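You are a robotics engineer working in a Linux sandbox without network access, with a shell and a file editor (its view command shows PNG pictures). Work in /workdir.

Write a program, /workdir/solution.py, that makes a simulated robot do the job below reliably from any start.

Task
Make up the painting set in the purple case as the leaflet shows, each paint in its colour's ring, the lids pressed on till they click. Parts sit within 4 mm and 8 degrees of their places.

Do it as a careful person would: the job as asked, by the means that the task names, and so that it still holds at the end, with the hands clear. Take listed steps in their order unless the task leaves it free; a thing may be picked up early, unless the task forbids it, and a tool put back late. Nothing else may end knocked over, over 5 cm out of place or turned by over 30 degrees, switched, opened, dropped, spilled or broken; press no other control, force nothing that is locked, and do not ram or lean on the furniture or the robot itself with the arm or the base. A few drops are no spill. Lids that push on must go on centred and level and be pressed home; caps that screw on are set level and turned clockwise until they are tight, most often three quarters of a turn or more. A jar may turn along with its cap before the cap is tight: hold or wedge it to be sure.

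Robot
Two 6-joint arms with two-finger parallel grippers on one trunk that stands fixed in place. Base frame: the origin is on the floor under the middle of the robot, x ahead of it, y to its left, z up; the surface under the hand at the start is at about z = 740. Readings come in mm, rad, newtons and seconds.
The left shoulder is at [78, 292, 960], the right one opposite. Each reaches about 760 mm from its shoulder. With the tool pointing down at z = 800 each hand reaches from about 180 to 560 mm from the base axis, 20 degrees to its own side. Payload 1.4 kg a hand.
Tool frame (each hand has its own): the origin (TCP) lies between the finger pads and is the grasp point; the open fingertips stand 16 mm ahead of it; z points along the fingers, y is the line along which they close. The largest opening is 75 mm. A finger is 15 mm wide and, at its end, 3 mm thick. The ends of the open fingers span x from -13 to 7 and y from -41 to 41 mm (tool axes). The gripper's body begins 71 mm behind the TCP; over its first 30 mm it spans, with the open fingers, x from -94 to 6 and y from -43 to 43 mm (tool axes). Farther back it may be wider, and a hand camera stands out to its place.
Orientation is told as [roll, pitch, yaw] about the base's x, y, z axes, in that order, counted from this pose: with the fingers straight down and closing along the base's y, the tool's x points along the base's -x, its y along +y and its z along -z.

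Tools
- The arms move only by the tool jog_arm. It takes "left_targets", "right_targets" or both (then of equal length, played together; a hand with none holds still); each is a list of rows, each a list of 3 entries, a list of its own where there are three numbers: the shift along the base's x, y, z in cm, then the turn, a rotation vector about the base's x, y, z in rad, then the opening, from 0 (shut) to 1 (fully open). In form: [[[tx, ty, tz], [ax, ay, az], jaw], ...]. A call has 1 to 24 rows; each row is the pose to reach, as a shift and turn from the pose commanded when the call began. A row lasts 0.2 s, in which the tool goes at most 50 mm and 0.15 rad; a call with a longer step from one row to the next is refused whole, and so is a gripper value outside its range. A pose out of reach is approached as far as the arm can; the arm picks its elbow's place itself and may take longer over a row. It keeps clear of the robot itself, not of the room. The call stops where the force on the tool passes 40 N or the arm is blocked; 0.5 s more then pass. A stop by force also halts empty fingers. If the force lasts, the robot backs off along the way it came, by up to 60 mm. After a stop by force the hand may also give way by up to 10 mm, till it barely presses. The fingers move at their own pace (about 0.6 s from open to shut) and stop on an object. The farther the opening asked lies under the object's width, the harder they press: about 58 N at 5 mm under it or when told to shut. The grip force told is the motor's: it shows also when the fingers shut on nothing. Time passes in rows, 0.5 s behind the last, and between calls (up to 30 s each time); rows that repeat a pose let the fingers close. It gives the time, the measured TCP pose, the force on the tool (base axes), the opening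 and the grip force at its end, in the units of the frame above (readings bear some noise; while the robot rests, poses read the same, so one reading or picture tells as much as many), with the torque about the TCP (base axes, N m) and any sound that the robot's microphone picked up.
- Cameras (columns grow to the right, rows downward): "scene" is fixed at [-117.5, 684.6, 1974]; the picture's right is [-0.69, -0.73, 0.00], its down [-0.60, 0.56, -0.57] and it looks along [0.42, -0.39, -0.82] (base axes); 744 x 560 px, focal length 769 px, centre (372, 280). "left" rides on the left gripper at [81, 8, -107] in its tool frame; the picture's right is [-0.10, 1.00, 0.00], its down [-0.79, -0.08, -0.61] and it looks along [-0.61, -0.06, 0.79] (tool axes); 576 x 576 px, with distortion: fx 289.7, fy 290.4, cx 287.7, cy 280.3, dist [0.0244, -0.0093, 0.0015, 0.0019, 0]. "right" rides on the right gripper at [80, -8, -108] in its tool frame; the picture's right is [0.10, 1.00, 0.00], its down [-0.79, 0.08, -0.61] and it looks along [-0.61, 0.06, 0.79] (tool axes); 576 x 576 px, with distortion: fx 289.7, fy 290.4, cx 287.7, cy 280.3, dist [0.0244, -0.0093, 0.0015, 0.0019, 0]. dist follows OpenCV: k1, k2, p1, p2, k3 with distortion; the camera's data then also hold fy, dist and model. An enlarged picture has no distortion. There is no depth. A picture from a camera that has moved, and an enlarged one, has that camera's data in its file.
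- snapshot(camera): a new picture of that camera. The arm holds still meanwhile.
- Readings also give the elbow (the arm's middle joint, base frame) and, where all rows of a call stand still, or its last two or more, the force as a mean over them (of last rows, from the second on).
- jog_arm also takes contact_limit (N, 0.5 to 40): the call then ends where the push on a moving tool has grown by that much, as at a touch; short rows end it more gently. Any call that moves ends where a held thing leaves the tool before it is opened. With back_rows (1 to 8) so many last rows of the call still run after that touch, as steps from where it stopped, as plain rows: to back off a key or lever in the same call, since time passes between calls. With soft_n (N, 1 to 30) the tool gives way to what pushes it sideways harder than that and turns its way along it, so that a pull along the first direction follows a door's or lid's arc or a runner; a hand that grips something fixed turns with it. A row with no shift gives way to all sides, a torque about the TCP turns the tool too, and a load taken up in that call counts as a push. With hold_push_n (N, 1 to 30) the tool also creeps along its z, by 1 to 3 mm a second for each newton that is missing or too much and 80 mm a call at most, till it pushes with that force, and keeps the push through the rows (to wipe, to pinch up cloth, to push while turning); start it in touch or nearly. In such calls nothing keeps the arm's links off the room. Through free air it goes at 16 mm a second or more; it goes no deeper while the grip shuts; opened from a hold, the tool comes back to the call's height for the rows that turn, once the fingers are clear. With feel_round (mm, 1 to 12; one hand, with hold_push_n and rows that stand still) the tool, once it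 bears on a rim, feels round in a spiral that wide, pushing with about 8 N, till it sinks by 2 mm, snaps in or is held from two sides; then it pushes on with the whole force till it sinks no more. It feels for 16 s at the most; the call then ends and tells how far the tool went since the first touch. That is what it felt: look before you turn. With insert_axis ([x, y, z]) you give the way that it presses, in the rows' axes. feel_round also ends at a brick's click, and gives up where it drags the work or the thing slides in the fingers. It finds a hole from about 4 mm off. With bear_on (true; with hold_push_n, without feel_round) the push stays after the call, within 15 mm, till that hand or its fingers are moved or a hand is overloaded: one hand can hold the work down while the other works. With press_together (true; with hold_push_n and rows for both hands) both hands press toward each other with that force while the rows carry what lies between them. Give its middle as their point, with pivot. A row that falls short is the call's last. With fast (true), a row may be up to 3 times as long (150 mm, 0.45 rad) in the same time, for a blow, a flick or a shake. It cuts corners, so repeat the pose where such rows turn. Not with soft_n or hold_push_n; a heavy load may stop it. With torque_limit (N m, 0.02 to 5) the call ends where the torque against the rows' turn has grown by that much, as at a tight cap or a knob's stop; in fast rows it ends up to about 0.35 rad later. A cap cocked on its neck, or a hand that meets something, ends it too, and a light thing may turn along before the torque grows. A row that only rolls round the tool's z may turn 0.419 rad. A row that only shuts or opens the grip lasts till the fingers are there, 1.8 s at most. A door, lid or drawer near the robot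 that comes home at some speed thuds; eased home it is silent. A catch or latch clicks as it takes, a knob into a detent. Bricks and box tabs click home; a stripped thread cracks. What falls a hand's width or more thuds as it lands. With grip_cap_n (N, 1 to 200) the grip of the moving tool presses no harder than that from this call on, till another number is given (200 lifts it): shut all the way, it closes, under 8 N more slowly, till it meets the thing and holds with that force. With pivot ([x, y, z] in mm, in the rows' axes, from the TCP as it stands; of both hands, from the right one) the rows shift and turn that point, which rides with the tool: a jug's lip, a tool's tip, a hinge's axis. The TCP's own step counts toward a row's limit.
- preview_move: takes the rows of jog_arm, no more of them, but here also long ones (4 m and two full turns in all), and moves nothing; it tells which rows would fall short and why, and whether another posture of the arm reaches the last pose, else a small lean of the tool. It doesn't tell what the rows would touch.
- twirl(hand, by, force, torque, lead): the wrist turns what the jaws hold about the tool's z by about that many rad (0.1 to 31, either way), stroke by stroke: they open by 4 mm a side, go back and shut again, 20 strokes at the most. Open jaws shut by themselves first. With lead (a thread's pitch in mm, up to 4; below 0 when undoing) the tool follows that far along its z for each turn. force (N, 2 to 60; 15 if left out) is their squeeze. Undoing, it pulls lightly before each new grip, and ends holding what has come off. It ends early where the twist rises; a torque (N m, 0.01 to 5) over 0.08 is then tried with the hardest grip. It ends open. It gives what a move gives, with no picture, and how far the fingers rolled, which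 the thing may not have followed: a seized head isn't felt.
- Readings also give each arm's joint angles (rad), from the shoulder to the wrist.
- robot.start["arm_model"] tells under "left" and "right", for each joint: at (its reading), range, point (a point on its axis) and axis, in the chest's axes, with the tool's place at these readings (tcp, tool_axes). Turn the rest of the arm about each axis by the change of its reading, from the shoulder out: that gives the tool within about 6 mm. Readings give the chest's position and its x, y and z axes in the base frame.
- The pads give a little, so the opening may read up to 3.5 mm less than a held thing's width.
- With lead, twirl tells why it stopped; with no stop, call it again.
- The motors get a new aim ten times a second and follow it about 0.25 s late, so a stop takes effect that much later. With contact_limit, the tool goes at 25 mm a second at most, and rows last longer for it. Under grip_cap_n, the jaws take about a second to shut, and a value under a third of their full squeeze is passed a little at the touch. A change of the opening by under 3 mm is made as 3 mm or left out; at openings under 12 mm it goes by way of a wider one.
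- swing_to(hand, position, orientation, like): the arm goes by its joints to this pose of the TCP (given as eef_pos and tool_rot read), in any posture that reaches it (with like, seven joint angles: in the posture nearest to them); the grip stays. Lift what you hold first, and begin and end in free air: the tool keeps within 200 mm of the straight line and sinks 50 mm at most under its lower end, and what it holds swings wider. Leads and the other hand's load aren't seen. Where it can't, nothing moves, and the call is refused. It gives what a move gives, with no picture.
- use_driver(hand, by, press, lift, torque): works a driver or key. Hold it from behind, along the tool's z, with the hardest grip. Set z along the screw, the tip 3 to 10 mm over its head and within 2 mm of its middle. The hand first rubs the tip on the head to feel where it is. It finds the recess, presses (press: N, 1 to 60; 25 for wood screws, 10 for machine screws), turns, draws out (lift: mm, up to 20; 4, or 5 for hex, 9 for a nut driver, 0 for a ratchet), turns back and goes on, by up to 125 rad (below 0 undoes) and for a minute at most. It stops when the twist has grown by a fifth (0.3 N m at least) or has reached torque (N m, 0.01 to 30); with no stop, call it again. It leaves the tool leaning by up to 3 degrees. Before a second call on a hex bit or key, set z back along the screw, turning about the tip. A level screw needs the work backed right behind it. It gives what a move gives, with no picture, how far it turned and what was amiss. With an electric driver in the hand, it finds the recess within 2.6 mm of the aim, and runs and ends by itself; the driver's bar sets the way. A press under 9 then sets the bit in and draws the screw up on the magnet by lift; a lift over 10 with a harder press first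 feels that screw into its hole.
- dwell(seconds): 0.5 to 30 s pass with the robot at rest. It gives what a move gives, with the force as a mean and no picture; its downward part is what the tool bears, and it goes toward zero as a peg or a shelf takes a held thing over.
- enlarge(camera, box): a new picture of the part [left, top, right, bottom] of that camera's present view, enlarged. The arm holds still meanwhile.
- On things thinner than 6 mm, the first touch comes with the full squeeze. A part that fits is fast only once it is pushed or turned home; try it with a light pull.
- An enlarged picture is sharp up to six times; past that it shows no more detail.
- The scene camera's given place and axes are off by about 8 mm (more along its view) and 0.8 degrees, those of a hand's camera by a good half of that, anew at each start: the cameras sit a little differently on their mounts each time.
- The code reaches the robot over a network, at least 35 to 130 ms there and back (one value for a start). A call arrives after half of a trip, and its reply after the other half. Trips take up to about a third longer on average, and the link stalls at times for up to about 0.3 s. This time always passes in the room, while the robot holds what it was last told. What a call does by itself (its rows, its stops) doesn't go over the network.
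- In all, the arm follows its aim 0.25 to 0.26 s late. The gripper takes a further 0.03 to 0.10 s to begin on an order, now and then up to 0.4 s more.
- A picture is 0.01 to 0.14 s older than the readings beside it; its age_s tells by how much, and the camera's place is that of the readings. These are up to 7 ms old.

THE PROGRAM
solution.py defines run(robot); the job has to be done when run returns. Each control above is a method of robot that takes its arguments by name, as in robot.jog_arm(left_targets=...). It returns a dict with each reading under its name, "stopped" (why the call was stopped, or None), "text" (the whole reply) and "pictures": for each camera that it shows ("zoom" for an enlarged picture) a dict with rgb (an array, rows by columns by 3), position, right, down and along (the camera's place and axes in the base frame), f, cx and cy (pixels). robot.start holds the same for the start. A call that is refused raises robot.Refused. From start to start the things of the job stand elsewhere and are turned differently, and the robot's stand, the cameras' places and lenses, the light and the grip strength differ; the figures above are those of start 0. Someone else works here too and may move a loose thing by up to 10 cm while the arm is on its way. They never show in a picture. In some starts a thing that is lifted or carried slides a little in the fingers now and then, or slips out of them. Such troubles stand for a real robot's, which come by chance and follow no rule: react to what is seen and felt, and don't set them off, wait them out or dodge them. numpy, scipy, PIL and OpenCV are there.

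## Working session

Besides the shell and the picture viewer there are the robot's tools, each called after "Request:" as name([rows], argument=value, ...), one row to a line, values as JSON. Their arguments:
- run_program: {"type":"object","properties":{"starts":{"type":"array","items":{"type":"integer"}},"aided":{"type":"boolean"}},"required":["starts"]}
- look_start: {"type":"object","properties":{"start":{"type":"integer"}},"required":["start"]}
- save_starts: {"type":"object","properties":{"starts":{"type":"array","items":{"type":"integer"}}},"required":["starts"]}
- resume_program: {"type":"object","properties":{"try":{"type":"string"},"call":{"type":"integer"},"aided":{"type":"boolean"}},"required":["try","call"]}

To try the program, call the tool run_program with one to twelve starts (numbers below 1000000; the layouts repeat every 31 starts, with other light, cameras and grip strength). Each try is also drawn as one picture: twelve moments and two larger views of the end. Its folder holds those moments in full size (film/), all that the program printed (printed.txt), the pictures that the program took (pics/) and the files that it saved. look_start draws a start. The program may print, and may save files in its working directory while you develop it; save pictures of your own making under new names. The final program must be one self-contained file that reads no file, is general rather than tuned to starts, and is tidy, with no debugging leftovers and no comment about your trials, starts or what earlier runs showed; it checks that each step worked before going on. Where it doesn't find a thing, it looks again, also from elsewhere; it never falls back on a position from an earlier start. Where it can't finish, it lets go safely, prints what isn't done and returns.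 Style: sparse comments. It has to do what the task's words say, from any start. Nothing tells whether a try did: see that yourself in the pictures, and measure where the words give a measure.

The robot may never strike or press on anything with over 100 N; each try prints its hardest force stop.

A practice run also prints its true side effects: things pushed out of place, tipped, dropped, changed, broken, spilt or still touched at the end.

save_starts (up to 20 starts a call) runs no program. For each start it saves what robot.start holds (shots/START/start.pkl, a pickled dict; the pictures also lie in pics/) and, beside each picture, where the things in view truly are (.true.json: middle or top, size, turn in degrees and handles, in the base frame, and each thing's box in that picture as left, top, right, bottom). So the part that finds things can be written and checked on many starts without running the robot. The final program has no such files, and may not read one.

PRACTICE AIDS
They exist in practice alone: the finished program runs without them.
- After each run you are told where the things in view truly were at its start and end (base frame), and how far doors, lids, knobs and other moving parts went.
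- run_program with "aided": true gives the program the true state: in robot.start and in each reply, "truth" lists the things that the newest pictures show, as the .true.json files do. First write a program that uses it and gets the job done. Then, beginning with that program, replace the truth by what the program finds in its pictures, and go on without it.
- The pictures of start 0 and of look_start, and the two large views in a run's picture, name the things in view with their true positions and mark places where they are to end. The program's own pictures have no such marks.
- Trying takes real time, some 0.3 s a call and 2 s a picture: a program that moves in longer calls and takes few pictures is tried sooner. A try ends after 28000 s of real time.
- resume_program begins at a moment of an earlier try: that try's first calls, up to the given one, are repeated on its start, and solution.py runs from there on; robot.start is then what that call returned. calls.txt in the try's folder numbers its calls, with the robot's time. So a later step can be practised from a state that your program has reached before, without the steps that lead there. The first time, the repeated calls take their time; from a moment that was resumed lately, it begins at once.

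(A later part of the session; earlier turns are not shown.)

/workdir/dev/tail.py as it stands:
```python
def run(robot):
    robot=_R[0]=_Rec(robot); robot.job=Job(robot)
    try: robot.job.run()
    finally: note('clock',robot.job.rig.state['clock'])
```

```bash
cd /workdir && grep -n "class Fit" -A95 src/36_parts.py; cat dev/rp.py; cat dev/ih3.py | head -40
```

```text
238:class Fit:
239-    """A part's pose fitted to its edges in a picture, with the share of the visible edge that agrees."""
240-
241-    def __init__(self, view, cam, model, guess, prior, reaches=(4, 2.5, 1.5, 1), start=None):
242-        self.model, self.pose = model, guess if start is None else start
243-        self.share, self.shown, self.crisp = 0.0, 0.0, 0.0
244-        self.points = np.zeros((0, 2))  # dev
245-        scale = view.f / max((guess[:3, 3] - cam[:3, 3]) @ cam[:3, 2], 30)
246-        axis = np.r_[0, 0, 0, guess[:3, model.spin]] * bool(model.spin)
247-        self.guess, self.prior, self.unspun = guess, prior, 1e6 * np.outer(axis, axis)
248-        prior = prior + self.unspun
249-        for reach in reaches:
250-            eye = inv(self.pose) @ cam
251-            P, along, inward, tints = model.edges(eye[:3, 3])
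252-            u, n = view.normals(eye, P, along, inward)
253-            shown = view.shows(u) & view.shows(u - 3 * n)
254-            if shown.sum() < 12:
255-                self.share = 0.0
256-                return
257-            P, u, n, tints = apply(self.pose, P[shown]), u[shown], n[shown], tints[shown]
258-            pixels = max(round(reach * scale), 3)
259-            offset, strength, _, _ = scan(view, u, n, pixels, lambda c: self.likeness(c, tints, view.white))
260-            ok = (strength > 0.025) & view.shows(u + (offset[:, None] - 2) * n)
261-            g = view.slopes(cam, P[ok], n[ok])
262-            x, _, r = robust_step(np.c_[g, np.cross(P[ok] - self.pose[:3, 3], g)], offset[ok], prior,
263-                                  between(self.pose, guess), max(0.6, 0.25 * scale, pixels / 5))
264-            self.pose = nudged(self.pose, x)
265-            self.share = np.exp(-0.5 * (r / max(0.8, 0.45 * scale)) ** 2).sum() / len(u)
266-            self.shown = shown.mean()
267-            self.points = u[ok] + offset[ok, None] * n[ok]  # dev
268-
269-    def sharpen(self, view, cam, prior=None):
270-        """Moves the pose onto the sharpest lines nearby, trying several distances from the camera.
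271-
272-        The height of a figure's top is fitted too, as its relief shows in the outline."""
273-        prior = np.pad((self.prior if prior is None else prior) + self.unspun, (0, 1))
274-        prior[6, 6], x = 1.5 if self.model.name in FIGURES else 1e4, np.zeros(7)
275-        for ranges in ((0, -1.5, 1.5, -3, 3, -5, 5), (0,)):
276-            eye, middle = inv(self.pose) @ cam, middle_of(self.model, self.pose)
277-            scale = view.f / ((middle - cam[:3, 3]) @ cam[:3, 2])
278-            P, along = self.model.creases(eye[:3, 3])
279-            u, n = view.normals(eye, P, along, along)
280-            shown = view.shows(u)
281-            if shown.sum() < 12:
282-                return self
283-            top, P, u, n = P[shown, 2] > self.model.height / 2, apply(self.pose, P[shown]), u[shown], n[shown]
284-            offsets, weights = ridges(view, u, n, max(1.1 * scale, 3))
285-            g = view.slopes(cam, P, n)
286-            J = np.c_[g, np.cross(P - self.pose[:3, 3], g), top * (g @ self.pose[:3, 2])]
287-            pull, tries, taller = np.r_[between(self.pose, self.guess), 0], [], x[6]
288-            for further in ranges:
289-                x = np.r_[further * unit(middle - cam[:3, 3]), 0, 0, 0, taller]
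290-                for spread in np.maximum(scale * np.array([0.22, 0.15, 0.1, 0.07, 0.07, 0.07]), 0.5):
291-                    near = weights * np.exp(-0.5 * ((offsets - (J @ x)[:, None]) / spread) ** 2)
292-                    w = near / (near.sum(1, keepdims=True) + 0.15) / (2 * spread) ** 2
293-                    x = np.linalg.solve(J.T * w.sum(1) @ J + prior, J.T @ (w * offsets).sum(1) + prior @ pull)
294-                tries.append((np.log1p(near.sum(1) / 0.15).sum() / 4 - 0.5 * (x - pull) @ prior @ (x - pull), x))
295-            x = max(tries, key=lambda t: t[0])[1]
296-            self.pose = nudged(self.pose, x[:6])
297-            left = (offsets - (J @ x)[:, None]) / max(0.2 * scale, 0.7)
298-            self.crisp = (weights * np.exp(-0.5 * left ** 2)).max(1).mean()
299-        return self
300-
301-    @staticmethod
302-    def likeness(logs, tints, white):
303-        pale = 0.3 * np.minimum((logs - white).mean(-1) + 0.7, 0) - np.minimum(off_white(logs, white), 0.3)
304-        coloured = 0.4 * ((logs - white) * unit(tints)[:, None]).sum(-1)
305-        return np.where(tints.any(1)[:, None], coloured, pale)
306-
307-
308-LYING = stiffness([15, 15, 3], [1.5, 1.5, 15])
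309-ASKEW = stiffness([15, 15, 4], [9, 9, 15])
310-FAR_OFF = stiffness([15, 15, 0.1], [0.5, 0.5, 15])
311-
312-
313-def paint_of(view, cam, T):
314-    """Tells red from pink by the deepest colour, as glare pales the paint."""
315-    side = 15 * unit(apply(inv(T), cam[:3, 3]) * [1, 1, 0])
316-    label, depth = np.array([rz(a) @ side + z * UP for a in (-0.5, 0, 0.5) for z in (8, 12, 16)]), 0
317-    for P in (lifted(circle(7, 12), 28), label):
318-        u = view.project(cam, apply(T, P))
319-        logs = sample(view.log, u[None])[0]
320-        depth = max(depth, np.median((logs[:, 0] - logs[:, 1]) * view.shows(u)))
321-    return "red" if depth > 0.92 else "pink"
322-
323-
324-def face_agrees(view, cam, model, T):
325-    """Whether the face that shows in a close-up may be the right one: a lid's top and a figure's foot are plain."""
326-    lid, rise = model.name == "lid", unit(cam[:3, 3] - middle_of(model, T)) @ T[:3, 2]
327-    if not (lid or model.name in FIGURES) or abs(rise) < 0.4:
328-        return True
329-    P = vec(*np.mgrid[-32:32:0.5, -32:32:0.5], (rise > 0) * model.height)
330-    u = view.project(cam, apply(T, P))
331-    inside = (sample(model.depth, P / model.GRID + 159.5) > 3) & view.shows(u)
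332-    if inside.sum() < 1000:
333-        return True
"""Replay helpers."""
import sys,glob,pickle; sys.path.insert(0,'/workdir/dev')
from core import *; import core; from rec import *; from mont import mont; from common import *
np.set_printoptions(suppress=True,precision=1,linewidth=190)
def rd(r,h): return pose(r[h+'_eef_pos'],Rotation.from_euler('xyz',r[h+'_tool_rot']).as_matrix()@DOWN)
def qq(r,h): return np.delete(r[h+'_joint angles'],2)
class Run:
    def __init__(s,name):
        s.d=sorted(glob.glob('/workdir/runs/'+name+'*'))[0]; s.all=load(s.d); s.L={l['n']:l for l in s.all if 'call' in l}
        last={}
        for n in sorted(s.L):
            r=s.L[n]['r']; last.update({k:v for k,v in r.items() if k.startswith(('left','right'))}); r.update(last)
        s.fits=[l for l in s.all if l.get('tag')=='fit']
        n=int(s.d.split('start')[-1]); import json
        j=lambda h:json.load(open(f'{s.d}/pics/000_{h}.json'))
        s.mounts={}
        for l in s.L.values():
            if l['call']=='enlarge' and l['kw']['camera'] in SIDE and l['kw']['camera'] not in s.mounts and l['kw']['box'][2]-l['kw']['box'][0]>570:
                h=l['kw']['camera']; s.mounts[h]=inv(rd(l['r'],h))@given_pose(l['r']['pictures']['zoom'])
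    def cal(s,n):
        c=Calibration(s.mounts); f=min(s.fits,key=lambda f:abs(f['n']-n)); c.x=f['x'].copy(); return c
    def view(s,n,cal=None):
        l=s.L[n]; h=l['kw']['camera']; v=View(pic(l),h)
        if h in SIDE: v.q,v.opening=qq(l['r'],h),l['r'][h+'_opening']; hide_gripper(v,(cal or s.cal(n)).mount(h),1.5)
        return v
def aims(R):
    """n -> (hand, list of commanded poses of the rows)"""
    A={}; out={}
    for n in sorted(R.L):
        l=R.L[n]; kw=l['kw']; r=l['r']
        if l['call']=='swing_to':
            h=kw['hand']; A[h]=pose(kw['position'],Rotation.from_euler('xyz',kw['orientation']).as_matrix()@DOWN); out[n]=(h,[A[h]])
        elif l['call']=='jog_arm':
            h='left' if 'left_targets' in kw else 'right'
            if h not in A: continue
            Ts=[nudged(A[h],np.r_[np.array(a)*10,b]) for a,b,c in kw[h+'_targets']]; out[n]=(h,Ts)
            A[h]=rd(r,h) if r['stopped'] else Ts[-1]
    return out
"""slides: perturb the guess and see whether the fit comes back"""
import sys; sys.path.insert(0,'/workdir/dev')
from ih import *
LAST=[]; core.note=lambda *a:LAST.append(a); rng=np.random.default_rng(1); held=None; res=[]; ims=[]
for d in items('021'):
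    if d['kind']!='hand': continue
    if d['first']: count=0
    count+=1
    if count>2: continue
    cal,v=setup(d); rig=Stub(); rig.cal=cal; S=Sight(rig,World(cal)); tool=cal.camera(v)@inv(cal.mount(d['hand'])); m=MODELS[d['name']]
    if d['first']: held=S.in_hand(v,m,inv(tool)@d['guess']); continue
    ref=S.in_hand(v,m,held); 
    dn=tool[:3,:3].T@-UP; x=np.r_[dn*rng.uniform(0,7)+rng.normal(0,2,3)*[1,0,1],0,rng.normal(0,6)*DEG,0]
    core._IMS.clear(); new=S.in_hand(v,m,nudged(ref,-x)); e=between(ref,new) if new is not None else np.full(6,99.)
    res.append(np.r_[norm(e[:3]),norm(e[3:])/DEG])
    if res[-1][0]>1.3 or res[-1][1]>2: print(d['run'],d['n'],m.name,f"t{np.arccos(-tool[2,2])/DEG:.0f}",'moved',x[:3],round(x[4]/DEG,1),'err',e[:3],e[3:]/DEG,np.round(LAST[-2][3:],2).tolist(),np.round(LAST[-1][3:],2).tolist()); ims.append(core._IMS[-1])
print(len(res),np.median(res,0)); mont(ims[:21],cols=7,h=None)
```

```bash
cd /workdir && awk -F'[][]' '$2>=212 && $2<=232' runs/044_start155/notes.txt | grep -vE "rough|case" | cut -c1-150; awk -F'[][]' '$2>=185 && $2<=212' runs/048_start310/notes.txt | grep -vE "rough|case" | cut -c1-150; python3 - <<'E'
import cv2, numpy as np
ns=[('044_start155',n) for n in (219,221,224,226)]+[('046_start275',237),('046_start275',239),('048_start310',192),('048_start310',201)]
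ims=[cv2.resize(x if (x:=cv2.imread(f'runs/{r}/fit_{n:04d}.jpg')) is not None else np.zeros((9,9,3),np.uint8),(400,400)) for r,n in ns]
cv2.imwrite('/tmp/m.png', np.vstack([np.hstack(ims[i:i+4]) for i in (0,4)]))
E
```

```text
[214] lying blue [-1.7  4.8 -2. ] 737.93 0.96 0.97 1.00
[215] lying blue [ 0.4 -0.3  0.9] 738.81 0.98 0.99 1.00
[215] PLAN blue [676.2  39.2] right 52.00 blue 13.24
[217] confirm blue [ 0.9  0.2 -0.1] [-0.1  0.2  0. ] 0.71 0.77 0.66
[217] around [1.9 0.7 2.7] -0.33 [ 0.2 -0.3  0.1] miss [1.1 0.5 2.8] [0.1 0.3 0.7]
[219] confirm blue [-0.3  0.4  0.3] [-0.   0.2  0. ] 0.75 0.79 0.67
[219] around [-0.3  1.9  1.6] 1.78 [ 0.2 -0.3 -0.1] miss [-0.   1.5  1.3] [1.  0.7 2.9]
[220] gripped 28.80 29.97 20.70
[221] in hand [-0.7 -0.4 11.3] [-0.1  0.6 -0. ] 0.88 0.99 3
[221] REGRIP blue 10.50
[224] confirm blue [-1.   2.4  0. ] [-0.1  0.1 -0. ] 0.83 0.75 0.71
[224] around [-1.1  2.7  1.3] 2.84 [ 0.3 -0.3  0.1] miss [-0.1  0.3  1.3] [1.  0.7 2.9]
[225] gripped 28.80 29.97 20.40
[226] in hand [1.2 0.7 6.6] [-0.1  0.2  0. ] 0.95 0.83 3
[226] sides [1.1 inf]
[228] in hand [-0.1 -0.1  0.1] [ 0.1 -0.2 -0. ] 0.83 0.87 3
[229] poise [1.  3.  3.7] [ 0.1 -1.4 -0.1] miss [1.6 0.9 2.1]
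[230] EDGE blue u [0.9 0.3] end [ 1.5  0.9 -7.5] [-0.4  0.  -0.1]
[232] seated blue [ 0.1 -0.2  0. ] [-0.5  1.4  0. ] 0.86 1.00 0.98
[232] PLAN pink [ 698.9 -159.1] right 40.00 pink 2.68
[187] lying blue [ 0.1 -0.9  0.2] 738.44 0.98 0.98 1.00
[188] lying blue [ 0.3 -0.1  0.4] 738.79 0.99 0.99 1.00
[188] PLAN blue [675.7   1.8] right 49.00 blue 6.53
[190] confirm blue [ 0.2  0.6 -0. ] [-0.   0.2  0. ] 0.75 0.79 0.70
[190] around [2.5 0.5 0.5] -0.87 [ 0.3 -0.2 -0. ] miss [ 2.3 -0.1  0.5] [0.2 1.3 2.6]
[191] gripped 29.00 29.97 20.90
[192] in hand [ 0.2 -0.1  1.1] [ 0.   0.5 -0. ] 0.61 0.58 2
[192] REGRIP blue 2.50
[195] confirm blue [-1.   1.7 -0.2] [-0.1  0.3  0. ] 0.77 0.86 0.76
[195] around [-0.5  1.  -3.3] 1.09 [ 0.1 -0.   0.2] miss [ 0.5 -0.7 -3. ] [0.2 1.3 2.6]
[197] confirm blue [-0.4 -0.2  0.1] [-0.   0.2  0. ] 0.75 0.80 0.70
[197] around [ 1.  -0.1  2.3] -0.64 [ 0.2 -0.2  0.1] miss [1.4 0.  2.3] [0.6 0.7 0.2]
[199] confirm blue [ 0.1 -0.2  0.3] [-0.1  0.2  0. ] 0.72 0.87 0.72
[199] around [1.2 0.7 1.7] 0.01 [ 0.4 -0.7  0. ] miss [1.1 1.  1.4] [1.7 0.8 2. ]
[200] gripped 29.00 29.97 21.20
[201] in hand [-12.3  -6.5   3.2] [ 1.3 -0.1  0. ] 0.93 0.88 4
[201] REGRIP blue 3.11
[204] confirm blue [12.6  7.6 -0.5] [-0.1  0.3  0. ] 0.83 0.84 0.75
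[204] around [11.7  7.2 -2.8] 0.46 [ 0.2 -0.1  0.2] miss [-0.8 -0.4 -2.4] [2.6 1.5 3.1]
[206] confirm blue [0.3 0.2 0.4] [-0.1  0.2  0. ] 0.76 0.86 0.79
[206] around [-0.2  0.8  0.2] 0.79 [ 0.2 -0.1  0.2] miss [-0.5  0.6 -0.2] [1.9 1.2 1.2]
[207] gripped 28.70 29.97 22.20
[208] in hand [ 0.9 -0.   1.1] [-0.1  0.2 -0. ] 0.97 0.87 3
[208] sides [1.2 inf]
[210] in hand [-0.2  0.1  0.1] [ 0.1  0.  -0. ] 0.77 0.90 0
[211] poise [0.8 3.8 4.1] [ 0.  -0.8 -0.2] miss [0.7 0.5 2.4]
[212] EDGE blue u [ 1.  -0.2] end [-0.3 -0.2 -7. ] [0.1 0.2 0.1]
```

View /tmp/m.png

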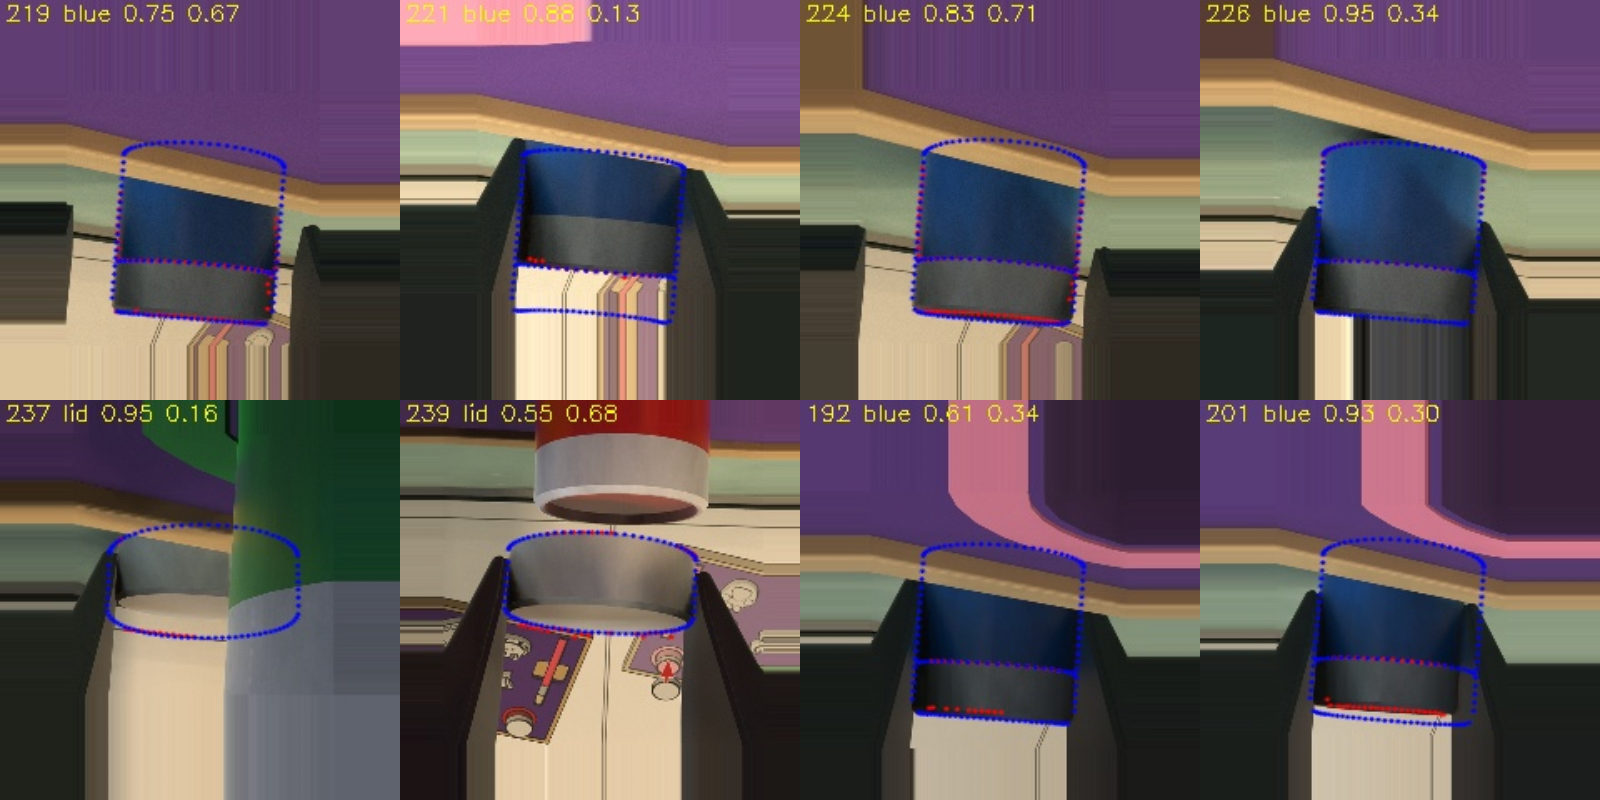

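```bash
cd /workdir && cat dev/ih.py dev/core.py; grep -n "def show" -B3 -A22 dev/head.py dev/tail.py dev/drv.py 2>/dev/null | head -60; cat dev/ed_.py
```

```text
"""Offline test of the in-hand fit: replays each grasp's pictures."""
import sys,os; sys.path.insert(0,'/workdir/dev')
from rp import *
def items(pat=''):
    for f in sorted(glob.glob(f'/workdir/cache/{pat}*.pkl')):
        for d in pickle.load(open(f,'rb')): yield d
def setup(d):
    cal=Calibration(d['mounts']); cal.x=d['x'].copy()
    v=View(dict(d['pic'],rgb=cv2.imdecode(d['pic']['rgb'],1)),d['hand']); v.q,v.opening=d['q'],d['opening']; hide_gripper(v,cal.mount(d['hand']),1.5)
    return cal,v
def errors(d,cal,T):
    t=d['truth']; m=MODELS[d['name']]
    if not t: return np.full(5,np.nan)
    C=cal.case()@inv(d['tcase'])
    mid={'brush':5,'lid':6}.get(m.name,15 if m.name in PAINTS else 9.3)
    e=apply(T,[0,0,mid])-apply(C,t['centre'])
    if m.name=='brush': tilt=yaw=0
    else: tilt=np.arccos(min(T[2,2],1))/DEG-t['tilt']; yaw=wrap(yaw_of(T)-yaw_of(C)-t['yaw']*DEG,2*np.pi/m.symmetry)/DEG if m.symmetry else 0
    return np.r_[e,tilt,yaw]
class Stub: pass
if __name__=='__main__':
    core.note=lambda *a:LAST.append(a); LAST=[]
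    rows=[]; held=None; import time; t0=time.time()
    for d in items(sys.argv[1] if len(sys.argv)>1 else ''):
        if d['kind']!='hand': continue
        cal,v=setup(d); rig=Stub(); rig.cal=cal; S=Sight(rig,World(cal)); tool=cal.camera(v)@inv(cal.mount(d['hand']))
        if d['first'] or held is None: held=inv(tool)@d['guess']; count=0
        count+=1
        if count>5: continue
        core._IMS.clear(); new=S.in_hand(v,Part(MODELS[d['name']]),held)
        ch=between(held,new) if new is not None else np.full(6,np.nan)
        if new is not None: held=new
        rows.append(dict(id=f"{d['run']}:{d['n']}",name=d['name'],first=d['first'],tilt=np.arccos(-tool[2,2])/DEG,old=errors(d,cal,d['old']),new=errors(d,cal,tool@held),ch=ch,im=core._IMS[-1],info=LAST[-1][3:]))
    pickle.dump(rows,open('/tmp/ih.pkl','wb')); print(len(rows),'fits',round(time.time()-t0),'s')
    for k in ('old','new'):
        E=np.array([r[k] for r in rows if not r['first']]); print(k,'rms',np.sqrt(np.nanmean(E**2,0)).round(2).tolist(),'bad tilt',(abs(np.array([r[k][3] for r in rows]))>2.2).sum(),'bad yaw',(abs(np.array([r[k][4] for r in rows]))>2.2).sum())
    bad=[r for r in rows if abs(r['new'][3:]).max()>2.6 or not norm(r['ch'][:3])<(4 if r['first'] else 2) or (not r['first'] and norm(r['ch'][3:])>2*DEG)]
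    for r in bad[:40]:
        print(r['id'],r['name'],'F' if r['first'] else ' ',f"t{r['tilt']:.0f}",'err',r['new'],'ch',r['ch'][:3],r['ch'][3:]/DEG,np.round(r['info'],2).tolist())
        cv2.putText(r['im'],r['id'][-12:],(3,232),0,.45,(255,255,0))
    print(len(bad),'flagged')
    if bad: mont([r['im'] for r in bad[:28]],cols=7,h=None)
import sys as _sys; _sys.path.insert(0,'/workdir/dev')
from rec import Rec as _Rec
import numpy as _np
_np.set_printoptions(suppress=True,precision=1,linewidth=190)
_R=[None]; _IMS=[]
def note(*a):
    r=_R[0]
    a=[f"[{r.n if r else 0}]"]+[f"{x:.2f}" if isinstance(x,(float,_np.floating)) else x for x in a]
    if r:
        with open('notes.txt','a') as f: print(*a,file=f)
    if not r or a[1] in ('SETBACK','clock'): print(*a,flush=True)
def show(v,cam,f,size=75,px=240):
    r=_R[0]
    c=v.project(cam,f.pose[:3,3]+[0,0,8]); s=v.f/((f.pose[:3,3]-cam[:3,3])@cam[:3,2])*size/px*(2 if f.model.name=='brush' else 1)
    g=np.arange(px)-px/2; im=sample(v.rgb,c+s*vec(*np.meshgrid(g,g)))
    eye=inv(f.pose)@cam
    for P,col in((f.points,(255,0,0)),(v.project(eye,f.model.edges(eye[:3,3])[0]),(0,0,255))):
        for u in P: cv2.circle(im,tuple(((((u-c)/s+px/2)*16).clip(-9999,99999)).round().astype(int)),12,col,-1,cv2.LINE_AA,4)
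    cv2.putText(im,f'{r.n if r else 0} {f.model.name} {f.share:.2f} {f.shown:.2f}',(3,12),0,.45,(255,255,0))
    if r: cv2.imwrite(f'fit_{r.n:04d}.jpg',im[...,::-1]); r.note(tag='fit',name=f.model.name,pose=f.pose,cam=cam,share=f.share,case=r.job.cal.case(),x=r.job.cal.x,held=r.job.held)
    else: _IMS.append(im)
"""Makes up the painting set: figures, brushes and pots into the case, then the lids.

The cameras and arms are calibrated against the case. Each part is found by its outline, sighted again between the
fingers and over its place, edged in and looked at. Lengths are in mm; poses are 4 x 4 matrices."""
import contextlib
import copy
import functools
import itertools

import numpy as np
import cv2
from scipy.spatial.transform import Rotation

TABLE = 740.0
SIDE = {"left": 1.0, "right": -1.0}
DOWN = np.diag([-1.0, 1.0, -1.0])
DEG = np.pi / 180
UP = np.array([0.0, 0.0, 1.0])


def turn(axis, a):
    R = np.zeros(np.shape(a) + (3, 3))
    i, j = (axis + 1) % 3, (axis + 2) % 3
    R[..., axis, axis] = 1
    R[..., i, i] = R[..., j, j] = np.cos(a)
    R[..., j, i], R[..., i, j] = np.sin(a), -np.sin(a)
    return R


def rx(a):
    return turn(0, a)


def ry(a):
    return turn(1, a)


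def rz(a):
    return turn(2, a)


def expm(v):
    return cv2.Rodrigues(np.asarray(v, float))[0]


def logm(R):
    return Rotation.from_matrix(R).as_rotvec()


def vec(*parts):
    return np.stack(np.broadcast_arrays(*parts), -1).astype(float)


def pose(p=(0, 0, 0), R=np.eye(3)):
    T = np.zeros(np.broadcast_shapes(np.shape(p)[:-1], R.shape[:-2]) + (4, 4))
    T[..., :3, :3], T[..., :3, 3], T[..., 3, 3] = R, p, 1
    return T


def flat(x, y, yaw=0.0, z=TABLE):
    return pose(vec(x, y, z), rz(yaw))


def raised(T, dz):
    return pose(vec(0, 0, dz)) @ T


def inv(T):
    R = T[..., :3, :3].swapaxes(-1, -2)
    return pose(-(R @ T[..., :3, 3:])[..., 0], R)


def apply(T, P):
    if T.ndim == 2:
        return np.asarray(P) @ T[:3, :3].T + T[:3, 3]
    return np.asarray(P) @ T[..., :3, :3].swapaxes(-1, -2) + T[..., None, :3, 3]


def nudged(T, x):
    """T shifted by x[:3] and turned about its own origin by x[3:], both in the outer frame."""
    return pose(T[:3, 3] + x[:3], expm(x[3:]) @ T[:3, :3])


def between(A, B):
    return np.r_[B[:3, 3] - A[:3, 3], logm(B[:3, :3] @ A[:3, :3].T)]


def yaw_of(T):
    return np.arctan2(T[..., 1, 0] - T[..., 0, 1], T[..., 0, 0] + T[..., 1, 1])


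def slant(T):
    """By how many degrees a pose is off upright."""
    return np.arccos(T[..., 2, 2].clip(-1, 1)) / DEG


def wrap(a, period=2 * np.pi):
    return (a + period / 2) % period - period / 2


def norm(v):
    return np.linalg.norm(v, axis=-1)


def unit(v):
    return v / (norm(v)[..., None] + 1e-12)


def lifted(P, z):
    return np.c_[P, np.broadcast_to(z, len(P))]


def circle(r, n=48):
    a = np.arange(n) * 2 * np.pi / n
    return r * np.c_[np.cos(a), np.sin(a)]


def resample(P, step):
    Q = np.r_[P, P[:1]]
    s = np.r_[0, np.cumsum(norm(np.diff(Q, axis=0)))]
    t = np.linspace(0, s[-1], int(round(s[-1] / step)), endpoint=False)
    return np.c_[np.interp(t, s, Q[:, 0]), np.interp(t, s, Q[:, 1])]


def outward(P):
    t = unit(np.roll(P, -1, 0) - np.roll(P, 1, 0))
    return np.c_[t[:, 1], -t[:, 0]]


def outline(text):
    return np.array(text.split(), float).reshape(-1, 2) / 10


# Outlines about their middles, as x y pairs in tenths of a millimetre.
POCKETS = {
    "star": """-4 234 -13 230 -20 223 -60 154 -87 125 -123 106 -206 88 -222 77 -224 72 -224 63 -215 45 -165 -11
        -146 -46 -140 -85 -146 -169 -142 -184 -135 -191 -131 -192 -121 -191 -37 -159 2 -153 41 -160 109 -191
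        124 -194 134 -193 142 -187 147 -168 139 -88 144 -49 165 -9 221 55 224 64 223 74 217 82 208 86 130
        103 90 123 62 151 18 224 6 232""",
    "butterfly": """233 187 221 196 198 206 168 210 153 210 120 200 67 172 27 175 17 173 6 164 -16 130 -24 124 -33 120
        -43 120 -47 122 -71 147 -80 152 -90 154 -100 152 -124 135 -129 133 -198 141 -238 133 -263 117 -278
        97 -287 74 -290 49 -288 35 -274 -3 -242 -41 -208 -62 -156 -78 -152 -81 -150 -85 -151 -90 -179 -126
        -184 -140 -186 -154 -184 -174 -178 -193 -169 -206 -152 -224 -140 -232 -121 -239 -96 -240 -81 -236
        -41 -217 3 -169 16 -160 34 -152 64 -152 112 -165 152 -167 181 -161 210 -142 226 -117 231 -103 229
        -68 225 -59 212 -43 186 -29 179 -23 179 -18 182 -14 211 6 234 32 239 41 259 87 263 132 262 141 250
        169""",
    "daisy": """116 197 88 208 63 209 54 206 7 177 -3 176 -54 207 -64 208 -89 207 -103 204 -121 194 -132 185 -145
        169 -153 146 -150 96 -152 87 -160 81 -196 65 -215 48 -223 30 -228 16 -228 -14 -221 -38 -206 -58 -198
        -64 -157 -83 -154 -86 -151 -96 -153 -146 -151 -155 -137 -182 -118 -198 -90 -209 -60 -209 -46 -204 -9
        -179 1 -176 10 -180 52 -207 86 -209 96 -207 119 -197 144 -172 154 -144 150 -89 157 -83 198 -64 216
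        -47 227 -19 228 11 227 21 220 40 211 51 196 64 159 80 152 87 150 96 151 151 149 161 139 178 125 192""",
    "frog": """261 8 252 31 244 44 179 106 139 181 132 188 116 199 82 209 58 208 48 205 4 181 -5 178 -15 177 -48
        188 -70 199 -104 204 -119 200 -127 195 -156 167 -161 159 -174 111 -183 93 -239 43 -248 32 -261 4
        -264 -35 -256 -69 -236 -104 -208 -132 -174 -154 -124 -175 -94 -181 -15 -187 50 -183 104 -174 156
        -157 196 -136 231 -108 248 -83 259 -61 264 -36 264 -11""",
    "heart": """-82 270 -116 262 -157 243 -192 215 -218 185 -241 146 -256 104 -264 65 -265 15 -256 -45 -239 -97 -212
        -156 -183 -203 -150 -240 -113 -274 -81 -289 -42 -293 16 -278 87 -240 156 -191 216 -138 250 -95 275
        -46 289 8 291 62 286 97 273 135 248 166 228 181 171 201 81 206 2 257 -42 269""",
    "paw": """-64 251 -81 241 -91 230 -109 184 -128 148 -194 95 -201 88 -214 61 -218 46 -221 12 -216 -28 -206 -77
        -191 -119 -170 -153 -136 -189 -115 -204 -75 -224 -46 -232 8 -236 53 -230 91 -217 124 -195 141 -177
        170 -130 184 -104 218 -5 221 30 218 50 213 64 205 76 158 135 134 200 126 212 105 226 86 231 61 232
        27 222 18 222 -6 240 -15 245 -54 252""",
}


def given_pose(picture):
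    u, _, vt = np.linalg.svd(np.array([picture["right"], picture["down"], picture["along"]]).T)
    return pose(picture["position"], u @ vt)


class View:
    """An undistorted picture. Camera poses are given apart from it, as frame-from-camera."""

    def __init__(self, picture, name=None, white=(5.44, 5.42, 5.34)):
        self.name, self.rgb, self.given = name, picture["rgb"], given_pose(picture)
        self.f = picture["f"]
        self.centre = np.array([picture["cx"], picture["cy"]]) - 0.5
        self.size = np.array(self.rgb.shape[1::-1])
        self.smooth = cv2.GaussianBlur(self.rgb.astype(np.float32), (0, 0), 0.8)
        self.log = np.log(self.smooth + 10)
        self.hidden = np.zeros(self.rgb.shape[:2], np.uint8)
        self.white = white_of(self.log[::4, ::4], white)
        self.light = self.white.mean()

    def about(self, cam, P, radius):
        """A copy whose white has the tint of the light round a point."""
        view = copy.copy(self)
        u = self.project(cam, P + vec(*np.mgrid[-1:1:70j, -1:1:70j], 0) * radius)
        view.white = self.light + chroma(white_of(sample(self.log, u)[self.shows(u)], self.white))
        return view

    def project(self, cam, P):
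        v = (np.asarray(P) - cam[:3, 3]) @ cam[:3, :3]
        return self.f * v[..., :2] / np.maximum(v[..., 2:], 1e-3) + self.centre

    def rays(self, cam, u):
        u = np.asarray(u, float)
        return np.concatenate([(u - self.centre) / self.f, np.ones(u.shape[:-1] + (1,))], -1) @ cam[:3, :3].T

    def ground(self, cam, u, z):
        d = self.rays(cam, u)
        return cam[:3, 3] + d * (z - cam[2, 3]) / np.minimum(d[..., 2:], -1e-3)

    def plan_view(self, cam, z, low, high, step):
        """The log colours on a level grid (rows along y), where they show, and the grid's points."""
        X, Y = np.meshgrid(np.arange(low[0], high[0], step), np.arange(low[1], high[1], step))
        P = vec(X, Y, z)
        u = self.project(cam, P)
        return sample(self.log, u), self.shows(u), P

    def shows(self, u, margin=2):
        ok = ((u > margin) & (u < self.size - 1 - margin)).all(-1)
        i = np.where(ok[..., None], u, 0).astype(int)
        return ok & (self.hidden[i[..., 1], i[..., 0]] == 0)

    def hide(self, u, grow=0):
        hull = cv2.convexHull(np.clip(u, -9000, 9000).round().astype(np.int32))
        cv2.fillConvexPoly(self.hidden, hull, 1)
        if grow:
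            cv2.polylines(self.hidden, [hull], True, 1, int(2 * grow) + 1)

    def slopes(self, cam, P, n):
        """How far points move along the picture normals n per unit of their own shift."""
        v = (P - cam[:3, 3]) @ cam[:3, :3]
        g = np.c_[n, -(n * v[:, :2]).sum(1) / v[:, 2]] * self.f / v[:, 2:]
        return g @ cam[:3, :3].T

    def normals(self, cam, P, along, across):
        u = self.project(cam, P)
        t = unit(self.project(cam, P + 0.1 * along) - u)
        n = np.c_[t[:, 1], -t[:, 0]]
        side = ((self.project(cam, P + 0.1 * across) - u) * n).sum(1)
        return u, n * np.where(side < 0, -1, 1)[:, None]


def sample(image, u):
    u = np.clip(u, -1e4, 1e4).astype(np.float32)
    return cv2.remap(image, u[..., 0], u[..., 1], cv2.INTER_LINEAR, borderMode=cv2.BORDER_REPLICATE)


def peak(g, k):
    i = np.arange(len(k))
    k = np.clip(k, 1, g.shape[1] - 2)
    a, b, c = g[i, k - 1], g[i, k], g[i, k + 1]
    return k + np.clip(0.5 * (a - c) / np.minimum(a - 2 * b + c, -1e-9), -1, 1)


def scan(view, u, n, reach, measure):
    """Along each normal, the place where a measure of the log colour rises most.

    Gives its offset in pixels, its strength and the log colours before and behind it."""
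    s = np.arange(-reach - 3, reach + 3.1, 0.5)
    line, beside = u[:, None] + s[None, :, None] * n[:, None], 1.3 * n[:, None, ::-1] * [1, -1]
    values = sum(sample(view.smooth, line + k * beside) for k in (-1, 0, 1)) / 3
    logs = np.log(values + 10)
    level = measure(logs)
    step = (level[:, 6:] - level[:, :-6])[:, 3:-3]
    k = (step * (1 - 0.35 * (s[6:-6] / reach) ** 2)).argmax(1)
    i = np.arange(len(k))
    sharp = norm(values[:, 2:] - values[:, :-2])
    near = abs(np.arange(sharp.shape[1]) - (k + 5)[:, None]) <= 3
    at = peak(sharp, (sharp * near).argmax(1))
    return s[0] + 0.5 * (at + 1), step[i, k], logs[i, k], logs[i, k + 12]


def ridges(view, u, n, reach, most=4):
    """Along each normal, the offsets of the sharpest changes of colour, with weights from 0 to 1."""
    s = np.arange(-reach - 1, reach + 1.1, 0.5)
    line, beside = u[:, None] + s[None, :, None] * n[:, None], 1.3 * n[:, None, ::-1] * [1, -1]
    values = sum(sample(view.smooth, line + k * beside) for k in (-1, 0, 1)) / 3
    sharp = norm(values[:, 2:] - values[:, :-2])
    tops = np.pad((sharp[:, 1:-1] > sharp[:, 2:]) & (sharp[:, 1:-1] >= sharp[:, :-2]), ((0, 0), (1, 1))) * sharp
    order = np.argsort(-tops, 1)[:, :most]
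    strength = np.take_along_axis(tops, order, 1)
    offsets = s[0] + 0.5 * (vec(*[peak(sharp, k) for k in order.T]) + 1)
    return offsets, strength ** 2 / (strength ** 2 + 6 ** 2)


def chroma(logs):
    return logs - logs.mean(-1, keepdims=True)


def greenness(logs):
    return logs[..., 1] - (logs[..., 0] + logs[..., 2]) / 2


def table_green(logs):
< truncated lines 351-2419 >
...ed = pose((rig.tool(hand) - T)[:3, 3] * [1, 1, 0]) @ first
            seen = self.sight.in_jaws(self.close_up(part.model, part.pose, 2), part)
            note("DRAG", part.model.name, "tool", (rig.tool(hand) - T)[:3, 3], "part", None if seen is None else between(first, seen) * [1, 1, 1, 57, 57, 57])  # dev
            if seen is not None:
                part.pose = level(seen, first[2, 3])
            if seen is None or norm(between(led, seen)[:2]) > 7:
                break
        self.rise(40)
        if between(first, part.pose)[:3] @ move.pull < 5:
            raise Setback("it does not follow the fingertips")

    # Placing

    def carry(self, part, T):
        self.rig.arrive(self.hand, *self.stations(T @ inv(self.held), part), step=35)

    def check_hold(self, move):
        if abs(self.rig.opening(self.hand) - move.width) > 8:
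            raise Setback("it has left the fingers")

    def release(self):
        self.held = None
        self.rise(40, self.rig.opening(self.hand) + RELEASE)

    def set_down(self, part, goal):
        rig, hand = self.rig, self.hand
        self.carry(part, raised(goal, 20))
        if self.sight_hold(part) is None and rig.opening(hand) < 5:
            raise Setback("it does not show in the fingers")
        rig.play(hand, rig.descent(hand, raised(goal, -3) @ inv(self.held), 23))
        T = pose(np.r_[(rig.tool(hand) @ self.held)[:2, 3], goal[2, 3]], goal[:3, :3])
        part.pose = T if slant(T) > 65 else level(T, self.world.ground(part.model, T))
        rig.play(hand, [rig.sent(hand)] * 2, rig.opening(hand) + RELEASE)
        self.release()

    def low_side(self, part, move, tip, attempt):
        """The level direction, square to the grip, in which the part's leading edge is to lie, and its tip."""
        top, maps = raised(self.cal.case() @ move.goal, mouth(part.model)), self.planner.maps(part)
        ahead = unit(np.cross((top @ inv(self.held))[:3, 1], UP))
        sides = np.array([ahead, -ahead])
        # Pushes are to undo the case's drift; a brush leads with its handle, as the bristles would climb the wall.
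        bias = sides @ (self.cal.case() - self.first_case)[:3, 3] / 10
        bias[(sides @ top[:3, 1] > 0) & (part.model.name == "brush")] = np.inf
        for tip in (tip, tip / 2, 0):
            T = np.array([raised(tipped(top, u, 0, tip), 2) for u in sides]) @ inv(self.held)
            costs = self.planner.strain(self.hand, T, move.width, maps, -1) + bias
            note("sides", costs)  # dev
            if np.isfinite(costs).any():
                return sides[costs.argsort()[attempt // 2 % 2 if costs.max() < 20 else 0]], tip
        raise Setback("its place is out of reach with this hold")

    def poise(self, part, move, offset):
        """Holds the part over its place, at `offset` of the mouth; gives the mouth's pose as it shows from there."""
        rig, hand, model = self.rig, self.hand, part.model
        top, from_above = raised(move.goal, mouth(model)), False
        for left in (2, 1, 0):
            self.carry(part, offset(self.cal.case() @ top))
            view = self.sight_hold(part)
            if view is None:
                raise Setback("it does not show in the fingers")
            now = rig.tool(hand) @ self.held
            self.cal.loosen_case(0 if from_above else 1)
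            case = self.sight.case(rig.look(hand), self.sight.bodies(part) + [(model, now)])
            if case is None and left and not from_above:
                from_above = True
                self.sight_from_above(part)
                continue
            case = self.cal.case() if case is None else case
            off = between(now, offset(case @ top))
            if norm(off[:3]) < 7 and norm(off[3:]) < 6 * DEG:
                break
        note("poise", off[:3], off[3:] / DEG, "miss", rig.miss[:3])  # dev
        end = self.sight.under_lid(view, case @ move.goal, now) if model.name == "lid" else case @ move.goal
        return raised(end, mouth(model))

    def sight_from_above(self, part):
        """Rises and finds the case anew, where it does not show from low over it."""
        rig, hand = self.rig, self.hand
        rig.arrive(hand, raised(rig.tool(hand), 60))
        self.cal.loosen_case(3)
        bodies = self.sight.bodies(part) + [(part.model, rig.tool(hand) @ self.held)]
        if self.sight.case(rig.look(hand), bodies) is None:
            if not any(self.spot_case(rig.look(name)) for name in ("scene", hand)):
                raise Setback("the case is not where it was")

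    def edge_in(self, part, move, attempt, aside):
        """One stroke: dips the leading edge, slides it to the wall and levels the part as it sinks.

        Aims `aside` mm along the grip. Gives where the part has got to from the mouth of its place."""
        rig, hand, model = self.rig, self.hand, part.model
        tip, short, across, down = EDGING.get(model.name, EDGING["other"])
        u, tip = self.low_side(part, move, tip, attempt)
        top = self.poise(part, move, lambda T: raised(tipped(T, u, -short, tip), POISE))
        grip = rig.tool(hand)[:3, 1]
        goal = pose(aside * grip + BEYOND[attempt] * np.cross(grip, UP)) @ top
        # A nearly straight arm cannot level the part all the way.
        least = np.clip((10 - self.cal.joints(hand, goal @ inv(self.held))[1]) / 3.5, 0, 3)
        T = np.array([raised(tipped(goal, u, -short * s, max(tip * t, least)), -depth) for depth, t, s, _, _ in STROKE])
        T = T @ inv(self.held)
        q = rig.joints(hand, pose(rig.miss[:3]) @ T)
        q = q + rig.push(hand, q, self.held[:3, 3], across * STROKE[:, 3:4] * u - down * STROKE[:, 4:] * UP)
        succeeds(model.name, rig.play, hand, np.r_[rig.descent(hand, T[0], POISE + STROKE[0, 0]), rig.led(q)])
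        self.check_hold(move)
        end = between(top, rig.tool(hand) @ self.held)
        note("EDGE", model.name, "u", u[:2], "end", end[:3], end[3:] / DEG)  # dev
        return end[:3]

    def press(self, move):
        """Bears straight down on the held lid, harder each time; gives whether it has clicked."""
        rig, hand, clicks = self.rig, self.hand, self.rig.clicks
        for force in (22, 28, 34):
            bear = rig.push(hand, rig.q(hand), self.held[:3, 3], -force * UP)
            rows = rig.sent(hand) + np.array([0, 0, 0.3, 0.6, 0.85, 1, 1, 0.6, 0.25, 0])[:, None] * bear
            note("PRESS", force)  # dev
            # A lid that is home holds the arm up, which may end the call.
            with contextlib.suppress(Setback):
                rig.play(hand, rows, 0, grip_cap_n=200)
            if rig.clicks > clicks:
                return True
            self.check_hold(move)
        return False

    def insert(self, part, move):
        rig, lid, clicks = self.rig, part.model.name == "lid", self.rig.clicks
        aside = 0.0
        for attempt in range(len(BEYOND)):
            end = self.edge_in(part, move, attempt, aside)
            sunk, aside = end[2] < -3.2, np.clip(aside - 0.6 * end @ rig.tool(self.hand)[:3, 1], -3, 3)
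            if (rig.clicks > clicks or sunk and self.press(move)) if lid else sunk:
                break
            if self.lack_of_room(part) > 1.5:
                raise Setback("the fingers sit too low on it")
            if attempt and end[2] > 5:
                raise Setback("something is in the way")
        else:
            raise Setback("it does not go home")
        part.pose, part.place = self.cal.case() @ move.goal, move.place
        self.release()
        view = rig.look(self.hand)
        self.cal.loosen_case(2)
        self.sight.case(view, self.sight.bodies())
        if not (self.sight.seated(view, part.model, part.place) or lid or self.in_place([part])):
            part.lose()
            raise Setback("it does not show in its place")

    # The job

    def transfer(self, part):
        """Takes the part to its place, or a stage nearer to it."""
        move = self.approach(part)
        part.tried.append((part.pose @ move.grasp)[:3, :3])
        self.descend(part, move)
        if isinstance(move, Drag):
            self.drag(part, move)
        elif move.place:
            self.pick(part, move)
            self.insert(part, move)
        else:
            self.pick(part, move)
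            self.set_down(part, move.goal)
        part.tried.pop()

    def recover(self, part=None):
        """Lifts the hand clear and puts back what it still holds; the part is then to be looked for."""
        rig, hand = self.rig, self.hand
        if hand:
            self.rise(40, rig.opening(hand) + RELEASE if self.held is None else 0)
        if self.held is not None and rig.opening(hand) < 5:
            part.pose, self.held = level(rig.tool(hand) @ self.held), None
        if self.held is not None:
            self.set_down(part, self.planner.refuge(hand, part, self.held))
            self.locate_case()
        if part and not part.place:
            part.lose()

    def urgency(self, part):
        """Missing parts come first, then far ones, while the case is low, then those beside the arm in use."""
        if part.pose is None:
            return -(part.setbacks // 3), np.inf
        return -(part.setbacks // 3), part.range * 10 if part.range > 640 else SIDE[self.hand or "left"] * part.xy[1]

    def next_part(self):
        for names in STEPS:
            todo = [p for p in self.world.kit if p.model.name in names and not p.place and p.setbacks < 6]
            todo = [p for p in todo if self.world.places(p.model.name)]
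            if todo:
                return max(todo, key=self.urgency)
        return None

    def work(self, part):
        if not succeeds(part.model.name, self.search if part.pose is None else self.transfer, part):
            part.setbacks += 1
            any(succeeds(part.model.name, self.recover, part) for _ in range(3))
            self.held = None
            if part.setbacks > 1:
                succeeds("review", self.review)

    def prepare(self):
        self.recover()
        for hand in SIDE:
            self.rig.go(hand, PARKED)
        self.hand = None
        self.locate_case()
        for hand in SIDE:
            self.calibrate(hand)
        self.first_case = self.cal.case()
        self.survey()
        for part in self.world.kit:
            if part.pose is None:
                self.work(part)

    def review(self):
        """Looks the set over; what does not show in its place is to be done again."""
        lidded = [p.place for p in self.world.parts if p.model.name == "lid"]
        parts = [p for p in self.world.parts if p.place and not (p.model.name in PAINTS and p.place in lidded)]
        seen = self.in_place(parts)
        amiss = [p for p in parts if p not in seen]
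        for part in amiss:
            if part.model.name != "lid":
                part.lose()
        if amiss:
            raise Setback("not seen in place: " + ", ".join(p.model.name for p in amiss))

    def run(self):
        if any(succeeds("start", self.prepare) for _ in range(3)):
            for _ in range(3):
                for part in itertools.islice(iter(self.next_part, None), 70):
                    self.work(part)
                if succeeds("review", self.review) and all(part.place for part in self.world.kit):
                    break
                for part in self.world.kit:
                    part.setbacks = min(part.setbacks, 3)
        any(succeeds("end", self.use, None) for _ in range(3))
        undone = [p.model.name for p in self.world.kit if not p.place]
        print("Not done: " + ", ".join(undone) if undone else "The set is made up.")


def run(robot):
    Job(robot).run()
dev/head.py-9-    if r:
dev/head.py-10-        with open('notes.txt','a') as f: print(*a,file=f)
dev/head.py-11-    if not r or a[1] in ('SETBACK','clock'): print(*a,flush=True)
dev/head.py:12:def show(v,cam,f,size=75,px=240):
dev/head.py-13-    r=_R[0]
dev/head.py-14-    c=v.project(cam,f.pose[:3,3]+[0,0,8]); s=v.f/((f.pose[:3,3]-cam[:3,3])@cam[:3,2])*size/px*(2 if f.model.name=='brush' else 1)
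dev/head.py-15-    g=np.arange(px)-px/2; im=sample(v.rgb,c+s*vec(*np.meshgrid(g,g)))
dev/head.py-16-    eye=inv(f.pose)@cam
dev/head.py-17-    for P,col in((f.points,(255,0,0)),(v.project(eye,f.model.edges(eye[:3,3])[0]),(0,0,255))):
dev/head.py-18-        for u in P: cv2.circle(im,tuple(((((u-c)/s+px/2)*16).clip(-9999,99999)).round().astype(int)),12,col,-1,cv2.LINE_AA,4)
dev/head.py-19-    cv2.putText(im,f'{r.n if r else 0} {f.model.name} {f.share:.2f} {f.shown:.2f}',(3,12),0,.45,(255,255,0))
dev/head.py-20-    if r: cv2.imwrite(f'fit_{r.n:04d}.jpg',im[...,::-1]); r.note(tag='fit',name=f.model.name,pose=f.pose,cam=cam,share=f.share,case=r.job.cal.case(),x=r.job.cal.x,held=r.job.held)
dev/head.py-21-    else: _IMS.append(im)
--
dev/drv.py-18-        rows+=rows[-1:]*hold
dev/drv.py-19-        s.r=s.robot.jog_arm(**{h+'_targets':rows},**kw); s.cmd[h]=(p,R)
dev/drv.py-20-        return s.r
dev/drv.py:21:    def show(s,h,tag=''):
dev/drv.py-22-        p,R=s.read(h); c,C=s.cmd[h]
dev/drv.py-23-        print(tag,'t',s.r['clock'],'pos',p,'err',np.round(p-c,1),np.round(np.degrees(logm(R@C.T)),2),'F',s.r[h+'_force'],'open',s.r[h+'_opening'],s.r[h+'_gripper_force'],s.r['stopped'])
dev/drv.py-24-    def pic(s,cam,box=None,tag=''):
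dev/drv.py-25-        if box is None: p=s.robot.snapshot(camera=cam)['pictures'][cam]
dev/drv.py-26-        else: p=s.robot.enlarge(camera=cam,box=[float(b) for b in box])['pictures']['zoom']
dev/drv.py-27-        s.log.append(dict(cam=cam,pic=p,tag=tag,r={k:v for k,v in s.r.items() if k not in('pictures','text')}))
dev/drv.py-28-        return p
dev/drv.py-29-    def zoom_at(s,cam,P,size,tag=''):
dev/drv.py-30-        if cam=='scene': c=s.robot.start['pictures']['scene']; C=np.array([c['right'],c['down'],c['along']]); o=c['position']
dev/drv.py-31-        else:
dev/drv.py-32-            c=s.robot.start['pictures'][cam]; p0=np.array(s.robot.start[cam+'_eef_pos']);R0=from_rpy(s.robot.start[cam+'_tool_rot'])
dev/drv.py-33-            p,R=s.read(cam); D=R@R0.T
dev/drv.py-34-            C=np.array([c['right'],c['down'],c['along']])@D.T; o=p+D@(c['position']-p0)
dev/drv.py-35-        v=C@(np.array(P)-o); u=c['f']*v[:2]/v[2]+[c['cx'],c['cy']]; h=c['f']*size/2/v[2]
dev/drv.py-36-        H,W=c['rgb'].shape[:2]; hw=h*W/H
dev/drv.py-37-        u=np.clip(u,[hw,h],[W-hw,H-h])
dev/drv.py-38-        return s.pic(cam,[u[0]-hw,u[1]-h,u[0]+hw,u[1]+h],tag)
dev/drv.py-39-    def save(s): pickle.dump(s.log,open('log.pkl','wb'))
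def sub(f,a,b,n=1):
    s=open('/workdir/src/'+f).read()
    assert s.count(a)>=1,(f,a)
    assert n==0 or s.count(a)==n,(f,a,s.count(a))
    open('/workdir/src/'+f,'w').write(s.replace(a,b))
def cut(f,a,b,new):
    """replace from the start of a up to the start of b"""
    s=open('/workdir/src/'+f).read()
    assert s.count(a)==1,(f,a,s.count(a))
    i=s.index(a); j=s.index(b,i+1) if b else len(s)
    open('/workdir/src/'+f,'w').write(s[:i]+new+s[j:])
```

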